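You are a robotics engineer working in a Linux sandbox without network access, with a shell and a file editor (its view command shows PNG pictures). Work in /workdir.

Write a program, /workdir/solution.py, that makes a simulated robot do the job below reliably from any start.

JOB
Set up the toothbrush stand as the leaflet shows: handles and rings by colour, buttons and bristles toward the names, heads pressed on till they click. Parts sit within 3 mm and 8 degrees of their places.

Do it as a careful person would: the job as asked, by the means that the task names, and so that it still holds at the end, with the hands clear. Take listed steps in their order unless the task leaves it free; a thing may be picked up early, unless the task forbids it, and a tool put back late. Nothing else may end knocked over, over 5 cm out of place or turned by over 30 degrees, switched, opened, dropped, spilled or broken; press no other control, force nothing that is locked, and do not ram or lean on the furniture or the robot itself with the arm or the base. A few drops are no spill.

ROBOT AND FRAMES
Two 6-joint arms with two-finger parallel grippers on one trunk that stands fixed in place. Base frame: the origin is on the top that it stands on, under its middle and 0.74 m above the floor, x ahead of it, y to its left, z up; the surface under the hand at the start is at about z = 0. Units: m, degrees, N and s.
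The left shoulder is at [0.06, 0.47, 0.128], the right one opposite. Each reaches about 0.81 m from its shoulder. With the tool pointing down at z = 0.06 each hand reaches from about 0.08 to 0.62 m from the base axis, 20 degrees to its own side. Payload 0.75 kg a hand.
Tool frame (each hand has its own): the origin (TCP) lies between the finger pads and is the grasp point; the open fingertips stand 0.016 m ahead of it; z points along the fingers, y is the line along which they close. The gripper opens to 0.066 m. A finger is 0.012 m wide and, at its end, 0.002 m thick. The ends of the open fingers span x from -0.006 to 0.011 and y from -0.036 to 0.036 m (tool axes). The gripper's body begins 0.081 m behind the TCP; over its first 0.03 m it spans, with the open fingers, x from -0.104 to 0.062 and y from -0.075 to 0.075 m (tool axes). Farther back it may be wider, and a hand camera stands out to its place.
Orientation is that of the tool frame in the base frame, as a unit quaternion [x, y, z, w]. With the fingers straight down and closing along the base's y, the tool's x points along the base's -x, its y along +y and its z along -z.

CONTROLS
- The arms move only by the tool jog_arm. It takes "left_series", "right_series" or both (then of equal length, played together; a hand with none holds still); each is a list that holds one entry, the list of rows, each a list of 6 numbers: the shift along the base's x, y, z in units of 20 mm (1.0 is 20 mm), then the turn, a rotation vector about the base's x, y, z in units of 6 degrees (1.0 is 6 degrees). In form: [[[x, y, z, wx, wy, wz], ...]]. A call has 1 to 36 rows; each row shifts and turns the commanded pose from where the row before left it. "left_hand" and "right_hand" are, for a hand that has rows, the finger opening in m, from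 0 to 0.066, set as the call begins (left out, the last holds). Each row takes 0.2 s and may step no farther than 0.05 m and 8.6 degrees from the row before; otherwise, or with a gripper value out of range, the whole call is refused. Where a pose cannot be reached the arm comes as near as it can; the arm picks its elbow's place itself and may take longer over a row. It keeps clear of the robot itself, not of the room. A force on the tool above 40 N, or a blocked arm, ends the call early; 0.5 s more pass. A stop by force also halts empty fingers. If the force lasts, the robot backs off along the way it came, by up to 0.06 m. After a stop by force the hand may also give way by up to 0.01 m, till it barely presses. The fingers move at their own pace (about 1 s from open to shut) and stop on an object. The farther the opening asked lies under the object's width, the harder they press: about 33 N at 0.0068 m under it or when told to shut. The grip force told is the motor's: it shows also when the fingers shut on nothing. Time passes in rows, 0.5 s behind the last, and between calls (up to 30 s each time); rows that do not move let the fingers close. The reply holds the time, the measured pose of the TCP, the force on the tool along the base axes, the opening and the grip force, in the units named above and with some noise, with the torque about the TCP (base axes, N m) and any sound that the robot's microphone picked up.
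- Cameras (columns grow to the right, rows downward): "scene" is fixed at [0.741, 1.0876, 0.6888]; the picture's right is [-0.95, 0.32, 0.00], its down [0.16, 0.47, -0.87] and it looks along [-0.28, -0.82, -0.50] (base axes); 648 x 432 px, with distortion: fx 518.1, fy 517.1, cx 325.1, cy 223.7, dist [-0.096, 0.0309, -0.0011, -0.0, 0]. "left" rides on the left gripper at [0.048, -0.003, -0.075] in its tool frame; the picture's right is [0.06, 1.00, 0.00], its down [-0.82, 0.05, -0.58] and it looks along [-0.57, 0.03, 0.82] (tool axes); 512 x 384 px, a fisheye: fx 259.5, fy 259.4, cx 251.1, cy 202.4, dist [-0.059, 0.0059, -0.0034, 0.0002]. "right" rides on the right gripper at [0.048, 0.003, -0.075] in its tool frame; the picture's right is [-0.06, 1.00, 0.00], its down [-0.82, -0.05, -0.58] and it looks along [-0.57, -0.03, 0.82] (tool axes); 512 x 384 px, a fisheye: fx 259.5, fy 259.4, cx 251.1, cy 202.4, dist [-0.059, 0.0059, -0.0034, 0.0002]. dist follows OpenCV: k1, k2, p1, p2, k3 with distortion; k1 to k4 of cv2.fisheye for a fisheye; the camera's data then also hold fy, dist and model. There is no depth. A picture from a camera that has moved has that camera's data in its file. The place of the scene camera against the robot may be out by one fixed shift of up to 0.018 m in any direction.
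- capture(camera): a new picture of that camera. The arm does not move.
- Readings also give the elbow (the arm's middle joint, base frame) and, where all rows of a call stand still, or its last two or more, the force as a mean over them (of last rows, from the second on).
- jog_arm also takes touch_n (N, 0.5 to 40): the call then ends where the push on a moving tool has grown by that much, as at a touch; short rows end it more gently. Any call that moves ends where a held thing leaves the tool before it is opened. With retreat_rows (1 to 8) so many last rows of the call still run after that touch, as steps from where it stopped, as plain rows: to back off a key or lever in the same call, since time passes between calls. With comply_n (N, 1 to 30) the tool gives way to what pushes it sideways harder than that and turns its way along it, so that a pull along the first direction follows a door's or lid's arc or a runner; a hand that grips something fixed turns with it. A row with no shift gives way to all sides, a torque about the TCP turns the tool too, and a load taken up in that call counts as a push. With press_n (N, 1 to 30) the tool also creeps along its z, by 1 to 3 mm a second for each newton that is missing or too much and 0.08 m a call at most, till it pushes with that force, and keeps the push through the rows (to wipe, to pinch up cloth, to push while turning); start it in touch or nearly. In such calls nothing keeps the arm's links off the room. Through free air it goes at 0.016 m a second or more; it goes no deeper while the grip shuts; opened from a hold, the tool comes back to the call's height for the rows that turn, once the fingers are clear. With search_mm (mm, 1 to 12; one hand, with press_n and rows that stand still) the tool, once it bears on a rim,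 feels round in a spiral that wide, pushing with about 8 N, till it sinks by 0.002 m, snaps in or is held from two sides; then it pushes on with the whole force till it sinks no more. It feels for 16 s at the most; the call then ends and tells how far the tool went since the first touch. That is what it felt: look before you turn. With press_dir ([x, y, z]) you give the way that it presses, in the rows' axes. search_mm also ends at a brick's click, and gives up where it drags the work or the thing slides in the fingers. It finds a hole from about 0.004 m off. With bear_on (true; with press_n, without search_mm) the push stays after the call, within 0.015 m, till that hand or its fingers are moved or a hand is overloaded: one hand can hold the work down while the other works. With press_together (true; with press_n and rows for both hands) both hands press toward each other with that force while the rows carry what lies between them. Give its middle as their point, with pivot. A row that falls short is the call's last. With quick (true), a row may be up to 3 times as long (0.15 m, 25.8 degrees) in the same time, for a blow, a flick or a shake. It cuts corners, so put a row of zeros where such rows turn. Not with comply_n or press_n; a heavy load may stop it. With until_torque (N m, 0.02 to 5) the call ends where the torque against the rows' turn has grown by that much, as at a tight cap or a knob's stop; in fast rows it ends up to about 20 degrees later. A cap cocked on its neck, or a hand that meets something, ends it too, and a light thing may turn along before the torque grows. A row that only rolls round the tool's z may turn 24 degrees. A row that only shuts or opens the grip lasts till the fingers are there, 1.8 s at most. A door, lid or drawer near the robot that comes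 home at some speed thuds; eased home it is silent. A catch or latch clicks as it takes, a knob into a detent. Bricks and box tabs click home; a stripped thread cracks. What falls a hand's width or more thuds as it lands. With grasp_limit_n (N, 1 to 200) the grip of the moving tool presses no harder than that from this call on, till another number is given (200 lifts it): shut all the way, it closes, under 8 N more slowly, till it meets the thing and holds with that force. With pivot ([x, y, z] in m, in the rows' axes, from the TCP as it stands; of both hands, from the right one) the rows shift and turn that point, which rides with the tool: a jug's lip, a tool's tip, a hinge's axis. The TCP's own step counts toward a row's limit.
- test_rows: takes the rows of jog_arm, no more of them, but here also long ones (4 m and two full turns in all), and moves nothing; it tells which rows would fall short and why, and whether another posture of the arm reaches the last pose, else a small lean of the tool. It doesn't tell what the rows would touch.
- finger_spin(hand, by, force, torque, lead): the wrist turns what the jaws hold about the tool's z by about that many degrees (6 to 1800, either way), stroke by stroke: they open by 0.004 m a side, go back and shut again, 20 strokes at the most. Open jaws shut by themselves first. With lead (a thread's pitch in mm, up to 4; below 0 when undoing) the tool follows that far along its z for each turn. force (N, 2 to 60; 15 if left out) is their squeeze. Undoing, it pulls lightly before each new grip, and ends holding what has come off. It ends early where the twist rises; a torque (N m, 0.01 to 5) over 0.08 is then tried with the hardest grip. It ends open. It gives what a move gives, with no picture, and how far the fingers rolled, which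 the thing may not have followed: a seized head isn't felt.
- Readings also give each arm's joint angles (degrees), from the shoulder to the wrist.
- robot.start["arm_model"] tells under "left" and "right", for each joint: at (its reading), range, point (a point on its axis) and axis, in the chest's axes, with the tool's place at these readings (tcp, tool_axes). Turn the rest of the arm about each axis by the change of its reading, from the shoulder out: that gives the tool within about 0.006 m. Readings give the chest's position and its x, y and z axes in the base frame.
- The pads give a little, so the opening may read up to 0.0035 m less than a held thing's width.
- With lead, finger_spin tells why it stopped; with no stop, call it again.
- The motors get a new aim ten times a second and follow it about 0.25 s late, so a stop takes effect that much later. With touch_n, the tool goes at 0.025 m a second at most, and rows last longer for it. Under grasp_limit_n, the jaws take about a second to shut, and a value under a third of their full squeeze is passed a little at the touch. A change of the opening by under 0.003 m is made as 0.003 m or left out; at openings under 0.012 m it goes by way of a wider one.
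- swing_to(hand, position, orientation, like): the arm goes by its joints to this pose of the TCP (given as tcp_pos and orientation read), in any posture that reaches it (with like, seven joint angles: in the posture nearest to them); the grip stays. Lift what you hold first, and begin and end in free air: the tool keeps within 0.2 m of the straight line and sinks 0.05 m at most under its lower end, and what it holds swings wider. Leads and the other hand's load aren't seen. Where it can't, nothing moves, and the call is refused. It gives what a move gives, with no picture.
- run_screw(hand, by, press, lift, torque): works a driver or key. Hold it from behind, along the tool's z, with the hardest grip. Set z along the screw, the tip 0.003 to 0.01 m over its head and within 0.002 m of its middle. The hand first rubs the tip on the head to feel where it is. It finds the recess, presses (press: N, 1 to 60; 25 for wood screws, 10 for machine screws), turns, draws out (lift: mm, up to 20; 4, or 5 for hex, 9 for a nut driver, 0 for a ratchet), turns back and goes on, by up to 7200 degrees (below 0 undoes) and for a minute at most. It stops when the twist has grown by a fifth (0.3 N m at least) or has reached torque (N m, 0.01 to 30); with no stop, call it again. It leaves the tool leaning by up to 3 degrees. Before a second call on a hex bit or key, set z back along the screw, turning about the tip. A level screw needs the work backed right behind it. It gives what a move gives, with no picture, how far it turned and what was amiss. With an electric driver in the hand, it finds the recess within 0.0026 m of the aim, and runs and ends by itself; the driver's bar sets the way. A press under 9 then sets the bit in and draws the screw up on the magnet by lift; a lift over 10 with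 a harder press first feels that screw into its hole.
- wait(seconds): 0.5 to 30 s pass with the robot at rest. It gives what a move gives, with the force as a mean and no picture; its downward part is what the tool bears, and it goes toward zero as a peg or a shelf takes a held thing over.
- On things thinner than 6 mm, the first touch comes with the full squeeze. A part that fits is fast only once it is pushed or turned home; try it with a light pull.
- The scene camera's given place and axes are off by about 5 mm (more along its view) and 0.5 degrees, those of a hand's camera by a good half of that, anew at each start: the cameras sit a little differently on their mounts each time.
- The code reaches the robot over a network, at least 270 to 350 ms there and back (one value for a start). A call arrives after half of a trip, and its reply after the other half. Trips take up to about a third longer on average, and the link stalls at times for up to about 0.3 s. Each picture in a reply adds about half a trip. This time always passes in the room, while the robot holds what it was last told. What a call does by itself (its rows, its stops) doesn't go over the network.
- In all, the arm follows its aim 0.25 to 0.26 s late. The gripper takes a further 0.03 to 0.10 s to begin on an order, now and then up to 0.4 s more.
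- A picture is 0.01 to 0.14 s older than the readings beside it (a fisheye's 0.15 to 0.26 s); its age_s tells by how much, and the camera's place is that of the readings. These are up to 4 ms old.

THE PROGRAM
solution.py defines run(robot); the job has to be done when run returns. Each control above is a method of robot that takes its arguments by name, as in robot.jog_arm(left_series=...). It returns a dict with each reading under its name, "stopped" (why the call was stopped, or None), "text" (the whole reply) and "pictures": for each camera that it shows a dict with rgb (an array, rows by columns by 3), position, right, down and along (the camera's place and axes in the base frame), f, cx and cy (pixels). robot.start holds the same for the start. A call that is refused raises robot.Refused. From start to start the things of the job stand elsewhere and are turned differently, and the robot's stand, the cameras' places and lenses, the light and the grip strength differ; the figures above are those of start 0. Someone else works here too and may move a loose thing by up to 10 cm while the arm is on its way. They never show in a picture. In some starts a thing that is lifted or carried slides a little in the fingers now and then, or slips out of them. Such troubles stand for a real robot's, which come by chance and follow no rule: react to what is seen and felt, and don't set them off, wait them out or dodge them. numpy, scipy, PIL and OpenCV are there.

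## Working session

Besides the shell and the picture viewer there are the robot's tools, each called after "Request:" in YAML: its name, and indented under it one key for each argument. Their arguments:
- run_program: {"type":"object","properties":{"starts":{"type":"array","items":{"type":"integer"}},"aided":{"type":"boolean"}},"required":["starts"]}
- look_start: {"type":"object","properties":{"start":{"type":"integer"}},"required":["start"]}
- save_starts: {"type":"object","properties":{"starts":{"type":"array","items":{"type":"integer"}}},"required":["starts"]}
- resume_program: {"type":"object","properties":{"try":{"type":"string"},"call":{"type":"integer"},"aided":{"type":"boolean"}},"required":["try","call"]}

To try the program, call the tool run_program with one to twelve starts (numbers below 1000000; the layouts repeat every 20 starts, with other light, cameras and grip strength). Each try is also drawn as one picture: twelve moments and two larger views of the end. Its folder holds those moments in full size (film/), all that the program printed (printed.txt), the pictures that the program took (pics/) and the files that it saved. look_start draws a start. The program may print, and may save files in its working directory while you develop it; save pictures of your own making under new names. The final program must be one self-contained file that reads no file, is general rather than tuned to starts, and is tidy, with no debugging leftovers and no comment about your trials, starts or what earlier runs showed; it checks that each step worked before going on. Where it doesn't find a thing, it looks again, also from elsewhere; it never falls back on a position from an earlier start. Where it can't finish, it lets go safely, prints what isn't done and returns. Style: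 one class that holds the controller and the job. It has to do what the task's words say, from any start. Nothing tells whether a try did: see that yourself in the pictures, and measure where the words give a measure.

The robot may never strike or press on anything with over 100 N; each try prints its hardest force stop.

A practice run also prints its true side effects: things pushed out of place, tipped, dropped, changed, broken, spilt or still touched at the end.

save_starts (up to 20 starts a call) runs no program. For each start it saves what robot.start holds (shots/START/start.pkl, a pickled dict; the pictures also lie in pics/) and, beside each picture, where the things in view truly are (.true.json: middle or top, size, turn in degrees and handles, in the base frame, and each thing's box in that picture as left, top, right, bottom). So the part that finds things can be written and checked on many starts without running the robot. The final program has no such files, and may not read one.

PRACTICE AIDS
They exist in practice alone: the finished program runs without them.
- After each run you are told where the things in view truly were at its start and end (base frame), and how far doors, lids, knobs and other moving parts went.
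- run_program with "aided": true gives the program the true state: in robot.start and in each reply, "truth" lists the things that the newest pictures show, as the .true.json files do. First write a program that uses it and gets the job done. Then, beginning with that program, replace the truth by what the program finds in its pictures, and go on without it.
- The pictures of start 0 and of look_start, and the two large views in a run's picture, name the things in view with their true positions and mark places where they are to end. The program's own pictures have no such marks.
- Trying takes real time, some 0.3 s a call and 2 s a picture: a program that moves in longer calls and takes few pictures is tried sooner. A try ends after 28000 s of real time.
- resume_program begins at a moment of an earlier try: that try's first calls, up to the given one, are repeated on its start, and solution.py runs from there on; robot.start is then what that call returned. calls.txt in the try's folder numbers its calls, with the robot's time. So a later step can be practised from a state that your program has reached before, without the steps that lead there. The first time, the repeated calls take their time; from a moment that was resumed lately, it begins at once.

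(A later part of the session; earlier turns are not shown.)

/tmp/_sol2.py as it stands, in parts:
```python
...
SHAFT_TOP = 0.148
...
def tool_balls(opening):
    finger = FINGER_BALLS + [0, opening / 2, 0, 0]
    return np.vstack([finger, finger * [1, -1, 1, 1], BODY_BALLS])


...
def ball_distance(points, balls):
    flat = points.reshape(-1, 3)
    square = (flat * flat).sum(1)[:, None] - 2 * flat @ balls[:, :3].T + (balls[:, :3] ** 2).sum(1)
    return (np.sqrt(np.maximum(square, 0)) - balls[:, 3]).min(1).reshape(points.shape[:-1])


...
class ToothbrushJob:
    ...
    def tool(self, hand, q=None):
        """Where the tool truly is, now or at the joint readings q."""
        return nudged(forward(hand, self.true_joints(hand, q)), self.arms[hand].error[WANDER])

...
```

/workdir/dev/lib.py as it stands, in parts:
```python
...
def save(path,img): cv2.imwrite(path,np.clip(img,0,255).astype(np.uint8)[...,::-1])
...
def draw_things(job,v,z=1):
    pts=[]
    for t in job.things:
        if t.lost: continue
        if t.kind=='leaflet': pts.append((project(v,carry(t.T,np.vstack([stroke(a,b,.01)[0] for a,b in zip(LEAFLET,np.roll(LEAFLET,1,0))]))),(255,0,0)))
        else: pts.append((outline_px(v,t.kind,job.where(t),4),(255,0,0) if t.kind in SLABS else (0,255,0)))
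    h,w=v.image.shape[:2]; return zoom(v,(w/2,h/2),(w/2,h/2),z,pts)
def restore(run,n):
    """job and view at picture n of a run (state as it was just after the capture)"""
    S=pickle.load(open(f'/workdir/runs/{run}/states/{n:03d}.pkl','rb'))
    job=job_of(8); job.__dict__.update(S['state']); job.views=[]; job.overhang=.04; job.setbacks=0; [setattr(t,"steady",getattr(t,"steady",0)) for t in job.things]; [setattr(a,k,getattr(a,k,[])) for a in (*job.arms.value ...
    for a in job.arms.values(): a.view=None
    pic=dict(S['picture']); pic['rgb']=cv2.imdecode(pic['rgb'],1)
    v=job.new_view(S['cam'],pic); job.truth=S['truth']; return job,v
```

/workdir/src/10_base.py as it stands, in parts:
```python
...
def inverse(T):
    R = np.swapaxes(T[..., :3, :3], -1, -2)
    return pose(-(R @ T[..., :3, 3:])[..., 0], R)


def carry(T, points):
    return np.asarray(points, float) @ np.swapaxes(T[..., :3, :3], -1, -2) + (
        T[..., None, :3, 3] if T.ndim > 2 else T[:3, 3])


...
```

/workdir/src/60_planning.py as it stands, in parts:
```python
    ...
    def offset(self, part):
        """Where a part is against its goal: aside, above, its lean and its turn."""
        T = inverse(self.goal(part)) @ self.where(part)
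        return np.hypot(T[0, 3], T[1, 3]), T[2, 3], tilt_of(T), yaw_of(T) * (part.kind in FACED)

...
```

View /workdir/runs/023_start85/film.png

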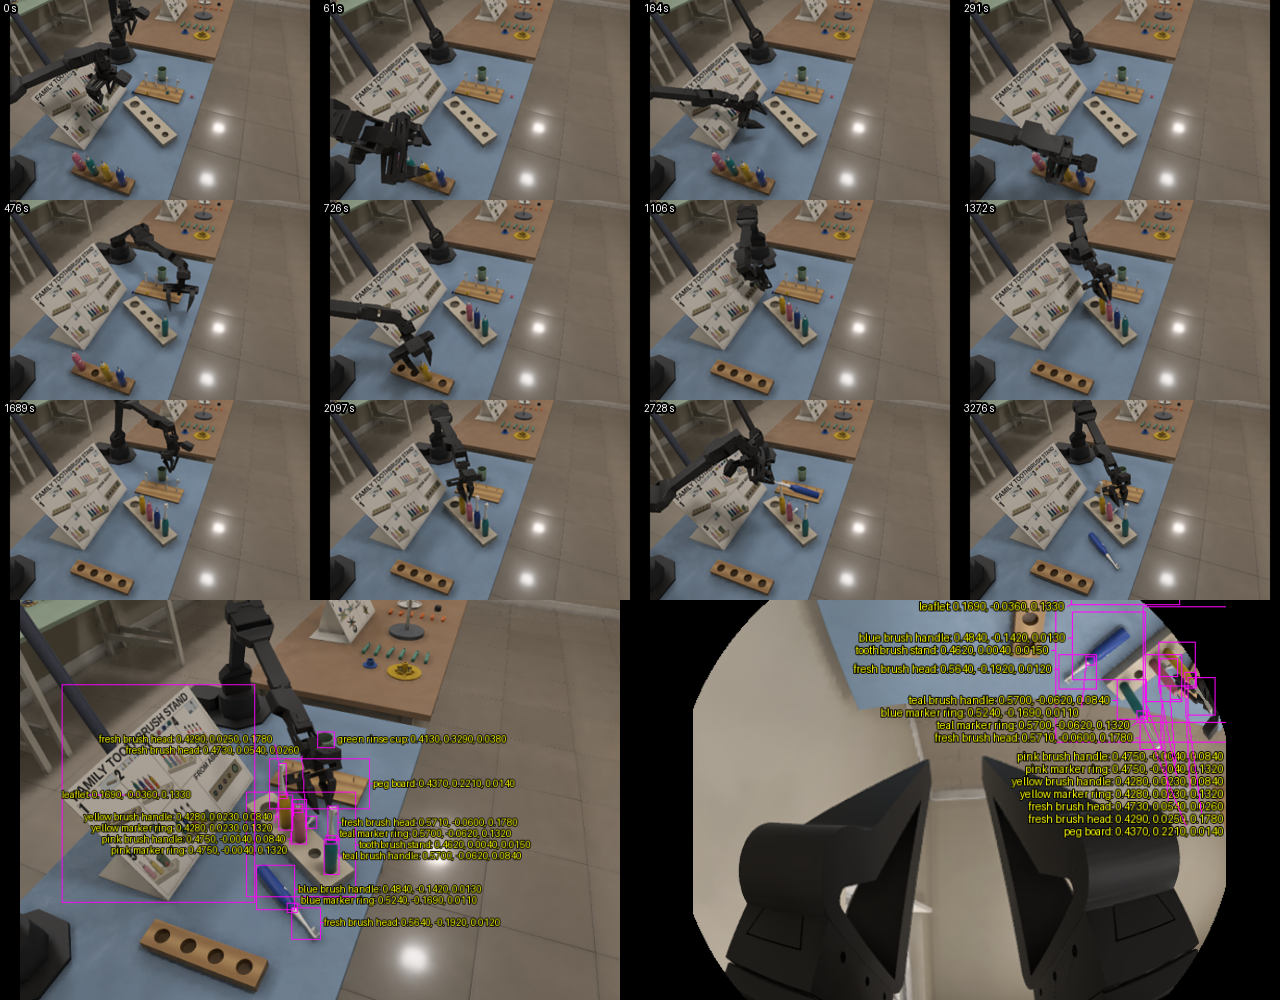

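```bash
cd /workdir && sed -n '204,282p' runs/023_start85/trace.txt | sed 's/ \(stan\|boar\|bloc\|leaf\|head[0-3]\|[pyb]hand\|[pyb]ring\|cup\):[A-Z]\( \|$\)/ /g' | cut -c1-190
```

```text
   plan tring left final pitch 60 w 0.018 worth 0.34
272 [597s] pick tring 
   #83 l cup:F tring:F(0.42,1.00,0.92,24,5)e[2,-2,0] head0:F head3:F
   #84 l cup:F tring:F(1.00,1.00,0.79,74,17)e[2,-2,0] head0:F head3:F
   #85 l cup:F tring:F(1.00,1.00,0.81,79,2)e[2,-2,0] head0:F head3:F
   shut 0.0163 33.1
   #86 l cup:F tring*:F(0.00,0.00,0.74,53,4)e[2,-1,0] head0:F head3:F
   plan tring* left final pitch 59 w None worth 0.74
285 [621s] fit_in tring*  
   #87 l thand:F(0.47,1.00,0.84,80,6)e[0,-3,0]y1 tring*:F(0.00,0.00,0.76,54,0)e[0,-3,0]t9/9
   #88 l thand:F(0.50,1.00,0.90,91,7)e[0,-3,0]y1 tring*:F(0.00,0.00,0.74,53,0)e[0,-3,1]t6/6
   #89 l thand:F(0.41,0.99,0.86,77,6)e[0,-3,0]y1 tring*:F(0.00,0.00,0.72,52,2)e[0,-3,1]
292 [642s] feel_in tring* 
   #90 l thand:F(0.41,1.00,0.87,75,4)e[0,-3,0]y1 tring*:F(0.00,0.00,0.75,53,0)e[0,-4,1]
      298 touch F0 aside [ 1.4 -0.6] above 14.1 lean 1.5 yaw -0.0 miss [ 1.4 -0.6 11.1] [2.3, -2.4, 4.5] 0.0163
      299 touch F0 aside [1.4 0.2] above 14.9 lean 1.1 yaw -0.0 miss [0.  0.8 1.9] [-6.7, 8.0, -1.1] 0.0163
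   #91 l thand:F(0.38,1.00,0.88,80,0)e[0,-3,0]y1 tring*:F(0.00,0.00,0.76,54,0)e[1,-4,0]
      302 touch F0 aside [-0.2 -1. ] above 13.8 lean 2.2 yaw -0.0 miss [ 0.1 -1.  10.8] [5.3, -5.1, 6.0] 0.0163
      303 touch F0 aside [-0.8 -0.9] above 13.8 lean 2.0 yaw -0.0 miss [-0.6  0.1  0.8] [-1.2, 0.8, -1.3] 0.0163
   #92 l thand:F(0.35,1.00,0.89,76,0)e[0,-3,0]y1 tring*:F(0.00,0.00,0.72,51,1)e[0,-3,0]t2/2
      308 touch F0 aside [ 2.  -1.1] above 13.6 lean 1.6 yaw -0.0 miss [ 2.4 -1.6 10.6] [-7.1, 6.4, 6.7] 0.0163
      309 touch F0 aside [ 2.3 -0.9] above 13.8 lean 1.4 yaw -0.0 miss [0.3 0.2 0.8] [-5.0, 5.9, -1.2] 0.0163
   #93 l thand:F(0.38,1.00,0.89,79,2)e[0,-3,0]y1 tring*:F(0.00,0.00,0.73,52,0)e[0,-4,0]
      313 touch F0 aside [-1.5 -0.1] above 6.1 lean 0.1 yaw -0.0 miss [-0.1  0.3  3.1] [0.7, -1.5, 2.3] 0.0163
      314 touch F0 aside [-2.7  1.3] above 6.9 lean 1.1 yaw -0.0 miss [-1.2  1.3 -6.1] [-5.7, 6.1, -2.7] 0.0163
   #94 l thand:F(0.36,1.00,0.87,73,4)e[2,-4,0]y1t0/2 tring*:F(0.00,0.00,0.75,53,1)e[0,-4,0]
      318 touch F0 aside [1.3 1.5] above 6.6 lean 0.5 yaw -0.0 miss [ 0.5 -0.3  3.6] [2.5, -1.9, 3.1] 0.0163
      319 touch F0 aside [1.6 2.6] above 9.1 lean 0.2 yaw -0.0 miss [ 0.2  1.2 -3.9] [-6.3, 7.1, -2.2] 0.0163
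   #95 l thand:F(0.45,1.00,0.90,79,2)e[0,-2,1]y1 tring*:F(0.00,0.00,0.70,50,0)e[0,-3,0]
      325 touch F0 aside [ 0.9 -3.5] above 12.1 lean 0.2 yaw -0.0 miss [ 1.6 -1.8  9.2] [7.2, -7.5, 6.5] 0.0163
      326 touch F0 aside [ 0.5 -2.9] above 12.0 lean 0.1 yaw -0.0 miss [-0.4  0.7 -1.1] [-1.8, 0.8, -0.1] 0.0163
   #96 l thand:F(0.38,1.00,0.85,72,35)e[-1,-2,0]y1 tring*:F(0.00,0.00,0.82,58,0)e[0,-3,0]
      331 touch F0 aside [ 0.8 -0.4] above 13.9 lean 2.3 yaw -0.0 miss [ 2.1 -2.1 10.9] [7.7, -6.9, 6.4] 0.0163
      332 touch F0 aside [ 0.9 -0.7] above 14.2 lean 2.4 yaw -0.0 miss [ 0.1 -0.2  1.2] [2.4, -1.6, 1.5] 0.0163
   #97 l thand:F(0.35,1.00,0.90,80,13)e[-1,-2,0]y1 tring*:F(0.00,0.00,0.77,55,0)e[0,-3,0]t4/3
      336 touch F0 aside [ 4.1 -1. ] above 14.0 lean 1.8 yaw -0.0 miss [ 1.  -2.  11.1] [6.3, -7.9, 6.0] 0.0163
      337 touch F0 aside [ 4.7 -0.1] above 14.1 lean 1.7 yaw -0.0 miss [0.6 0.9 1.1] [-1.8, 1.9, 0.2] 0.0163
   #98 l thand:F(0.41,1.00,0.94,85,6)e[0,-2,0]y1 tring*:T(0.00,0.00,0.64,46,-1)e[0,-3,1]t2/2
      340 touch F0 aside [0.1 0.3] above 12.4 lean 0.6 yaw -0.0 miss [ 2.5 -0.5  9.4] [7.2, -7.7, 6.5] 0.0161
      341 touch F0 aside [0.3 0.9] above 12.4 lean 0.4 yaw -0.0 miss [ 0.3  0.7 -0.6] [-0.1, 2.0, 1.6] 0.0161
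   #99 l thand:F(0.42,1.00,0.86,75,6)e[0,-3,0]y1 tring*:F(0.00,0.00,0.76,54,0)e[0,-3,0]
      344 touch F0 aside [ 2.6 -0. ] above 14.7 lean 2.5 yaw -0.0 miss [ 0.6 -2.7 11.7] [7.8, -7.1, 5.8] 0.0161
      345 touch F0 aside [3.2 1. ] above 14.5 lean 2.3 yaw -0.0 miss [0.6 1.1 1.5] [-3.0, 5.0, 0.0] 0.0161
   #100 l thand:F(0.35,1.00,0.88,77,6)e[0,-3,0]y1 tring*:F(0.00,0.00,0.71,51,0)e[0,-3,0]t3/3
      351 touch F0 aside [-2.1 -3.5] above 10.2 lean 1.8 yaw -0.0 miss [ 0.1 -1.3  7.3] [-4.9, 3.2, 4.5] 0.0161
      352 touch F0 aside [-2.1 -4.1] above 16.0 lean 1.5 yaw -0.0 miss [ 0.  -0.6  3. ] [-7.6, 8.5, -1.6] 0.0161
   #101 l thand:F(0.35,1.00,0.80,66,7)e[0,-3,0]y0 tring*:T(0.00,0.00,0.68,49,-1)e[1,-3,0]t2/2
      358 touch F0 aside [-1.2  0.6] above 12.1 lean 0.2 yaw -0.0 miss [ 2.  -1.7  9.1] [8.6, -8.8, 5.2] 0.0161
      359 touch F0 aside [-0.5  0.9] above 12.2 lean 0.5 yaw -0.0 miss [ 0.8  0.3 -0.8] [3.1, -4.1, 0.6] 0.0161
SETBACK 359 the teal ring does not go in
359 [788s] recover
360 [790s] bring tring*
   plan tring* left final pitch 59 w None worth 0.79
360 [790s] fit_in tring*  
   #102 l thand:F(0.73,0.99,0.85,117,11)e[0,-3,0]y0 tring*:F(0.00,0.00,0.79,57,0)e[1,-2,0]t12/12 thand:-0~5.6
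   #103 l thand:F(0.51,0.99,0.86,83,7)e[0,-3,0]y0 tring*:F(0.00,0.00,0.73,52,0)e[0,-3,0]t8/8
   #104 l thand:F(0.38,1.00,0.76,68,2)e[0,-3,0]y1 tring*:T(0.00,0.00,0.69,50,-1)e[0,-3,0]
367 [807s] feel_in tring* 
   #105 l thand:F(0.38,1.00,0.90,75,4)e[0,-3,0]y1 tring*:F(0.00,0.00,0.70,50,0)e[0,-3,1]t2/2
      372 touch F0 aside [ 0.6 -0. ] above 14.0 lean 1.8 yaw -0.0 miss [ 0.6 -0.1 11. ] [-5.9, 5.7, 4.9] 0.0161
      373 touch F0 aside [0.8 0.5] above 13.9 lean 1.6 yaw -0.0 miss [0.2 0.6 0.9] [2.0, -0.7, 2.1] 0.0161
   #106 l thand:F(0.38,1.00,0.90,80,1)e[0,-3,0]y1 tring*:F(0.00,0.00,0.79,56,0)e[1,-3,0]t2/2
      379 touch F0 aside [0.5 0.5] above 14.3 lean 2.2 yaw -0.0 miss [ 0.8  0.5 11.3] [-5.4, 7.8, 6.0] 0.0161
      380 touch F0 aside [0.4 0.6] above 14.2 lean 2.1 yaw -0.0 miss [-0.2  0.1  1.2] [1.1, -1.2, 2.1] 0.0161
   #107 l thand:F(0.38,1.00,0.90,79,2)e[0,-3,0]y1 tring*:F(0.00,0.00,0.76,54,0)e[0,-3,0]t3/3
      385 touch F0 aside [ 1.9 -1.5] above 14.2 lean 2.3 yaw -0.0 miss [ 2.4 -1.  11.2] [5.6, -6.3, 7.8] 0.0161
      386 touch F0 aside [ 2.  -1.4] above 14.3 lean 2.3 yaw -0.0 miss [0.2 0.1 1.3] [3.9, -4.8, 2.1] 0.0161
   #108 l thand:F(0.38,1.00,0.93,83,2)e[0,-3,0]y1 tring*:F(0.00,0.00,0.76,54,0)e[1,-4,1]t3/3
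      391 touch F0 aside [-0.1 -0.3] above 13.1 lean 1.2 yaw -0.0 miss [ 0.6 -0.1 10.1] [-7.0, 7.3, 6.7] 0.0161
      392 touch F0 aside [-0.3 -0.3] above 13.0 lean 1.1 yaw -0.0 miss [-0.1 -0.1  0. ] [3.1, -2.8, 3.9] 0.0161
   #109 l thand:F(0.38,1.00,0.90,80,2)e[0,-3,0]y0 tring*:F(0.00,0.00,0.75,53,0)e[0,-3,0]t2/2
      398 touch F0 aside [-0.  -0.6] above 0.0 lean 1.3 yaw -0.0 miss [-0.1  1.8 -3. ] [5.7, -5.6, 3.4] 0.0161
      399 touch F0 aside [0.6 0. ] above -0.4 lean 1.2 yaw -0.0 miss [0.6 0.7 1.6] [-0.8, 1.8, 1.9] 0.0161
399 [874s] press_home tring*  
399 [874s] let_go tring*   thand
      400 touch F0 aside [0.6 0. ] above -0.3 lean 1.2 yaw -0.0 miss [ 0.  -0.   0.1] [-2.8, 1.9, 2.4] 0.0161
   #110 l 
403 [881s] study tring
   #111 r thand:F(0.41,0.87,0.99,100,2)e[0,-2,0]y1 tring:F(1.00,0.85)e[0,-2,0]
```

```bash
cd /workdir && cat > /tmp/v4.py <<'EOF'
exec(open('/workdir/dev/lib.py').read())
for n in (91,92,93,94,95,96,97,99,100,106,108,109):
    job,v=restore('023_start85',n); part=job.rings[0]; tool=job.tool('left'); o=job.arms['left'].opening
    s=''
    for h in job.handles[1:3]:
        p=carry(inverse(tool),carry(h.T,[0,0,SHAFT_TOP])); s+=' %s %.1f'%((p*1e3).round(1),ball_distance(p[None],tool_balls(o))[0]*1e3)
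    print(n,round(job.offset(part)[1]*1e3,1),s)
job,v=restore('023_start85',92); save('/tmp/m.png',draw_things(job,v,1.5))
EOF
OMP_NUM_THREADS=1 python3 /tmp/v4.py; ls runs/023_start85/film
```

```text
91 15.1  [ 22.9 -15.4 -39. ] 2.6 [ 48.7 -29.8 -85.2] 10.1
92 13.9  [ 21.1 -13.5 -38.9] 1.9 [ 46.5 -27.9 -85.4] 8.0
93 14.0  [ 22.4 -15.  -40.7] 2.1 [ 48.  -29.4 -87. ] 9.5
94 6.9  [ 16.2 -13.8 -39.5] -1.2 [ 43.8 -28.6 -84.5] 8.9
95 9.3  [ 18.4 -16.4 -40.4] -2.1 [ 45.3 -30.2 -86.1] 10.3
96 12.2  [ 21.4 -14.3 -39.4] 1.6 [ 47.7 -28.3 -85.4] 8.5
97 14.3  [ 20.3 -14.9 -38.5] 0.7 [ 44.7 -28.8 -85.5] 9.0
99 12.6  [ 20.3 -14.6 -38.2] 0.9 [ 46.5 -28.6 -84.3] 8.8
100 14.7  [ 21.5 -16.  -39.7] 0.9 [ 46.3 -29.  -86.9] 9.0
106 14.0  [ 20.7 -15.8 -38.4] 0.6 [ 45.9 -30.5 -84.9] 10.6
108 14.5  [ 21.7 -15.4 -40.5] 1.3 [ 46.4 -30.  -87.3] 10.0
109 13.3  [ 20.4 -14.3 -38.5] 1.1 [ 46.  -29.1 -84.7] 9.3
00_0s.png
01_61s.png
02_164s.png
03_291s.png
04_476s.png
05_726s.png
06_1106s.png
07_1372s.png
08_1689s.png
09_2097s.png
10_2728s.png
11_3276s.png
```

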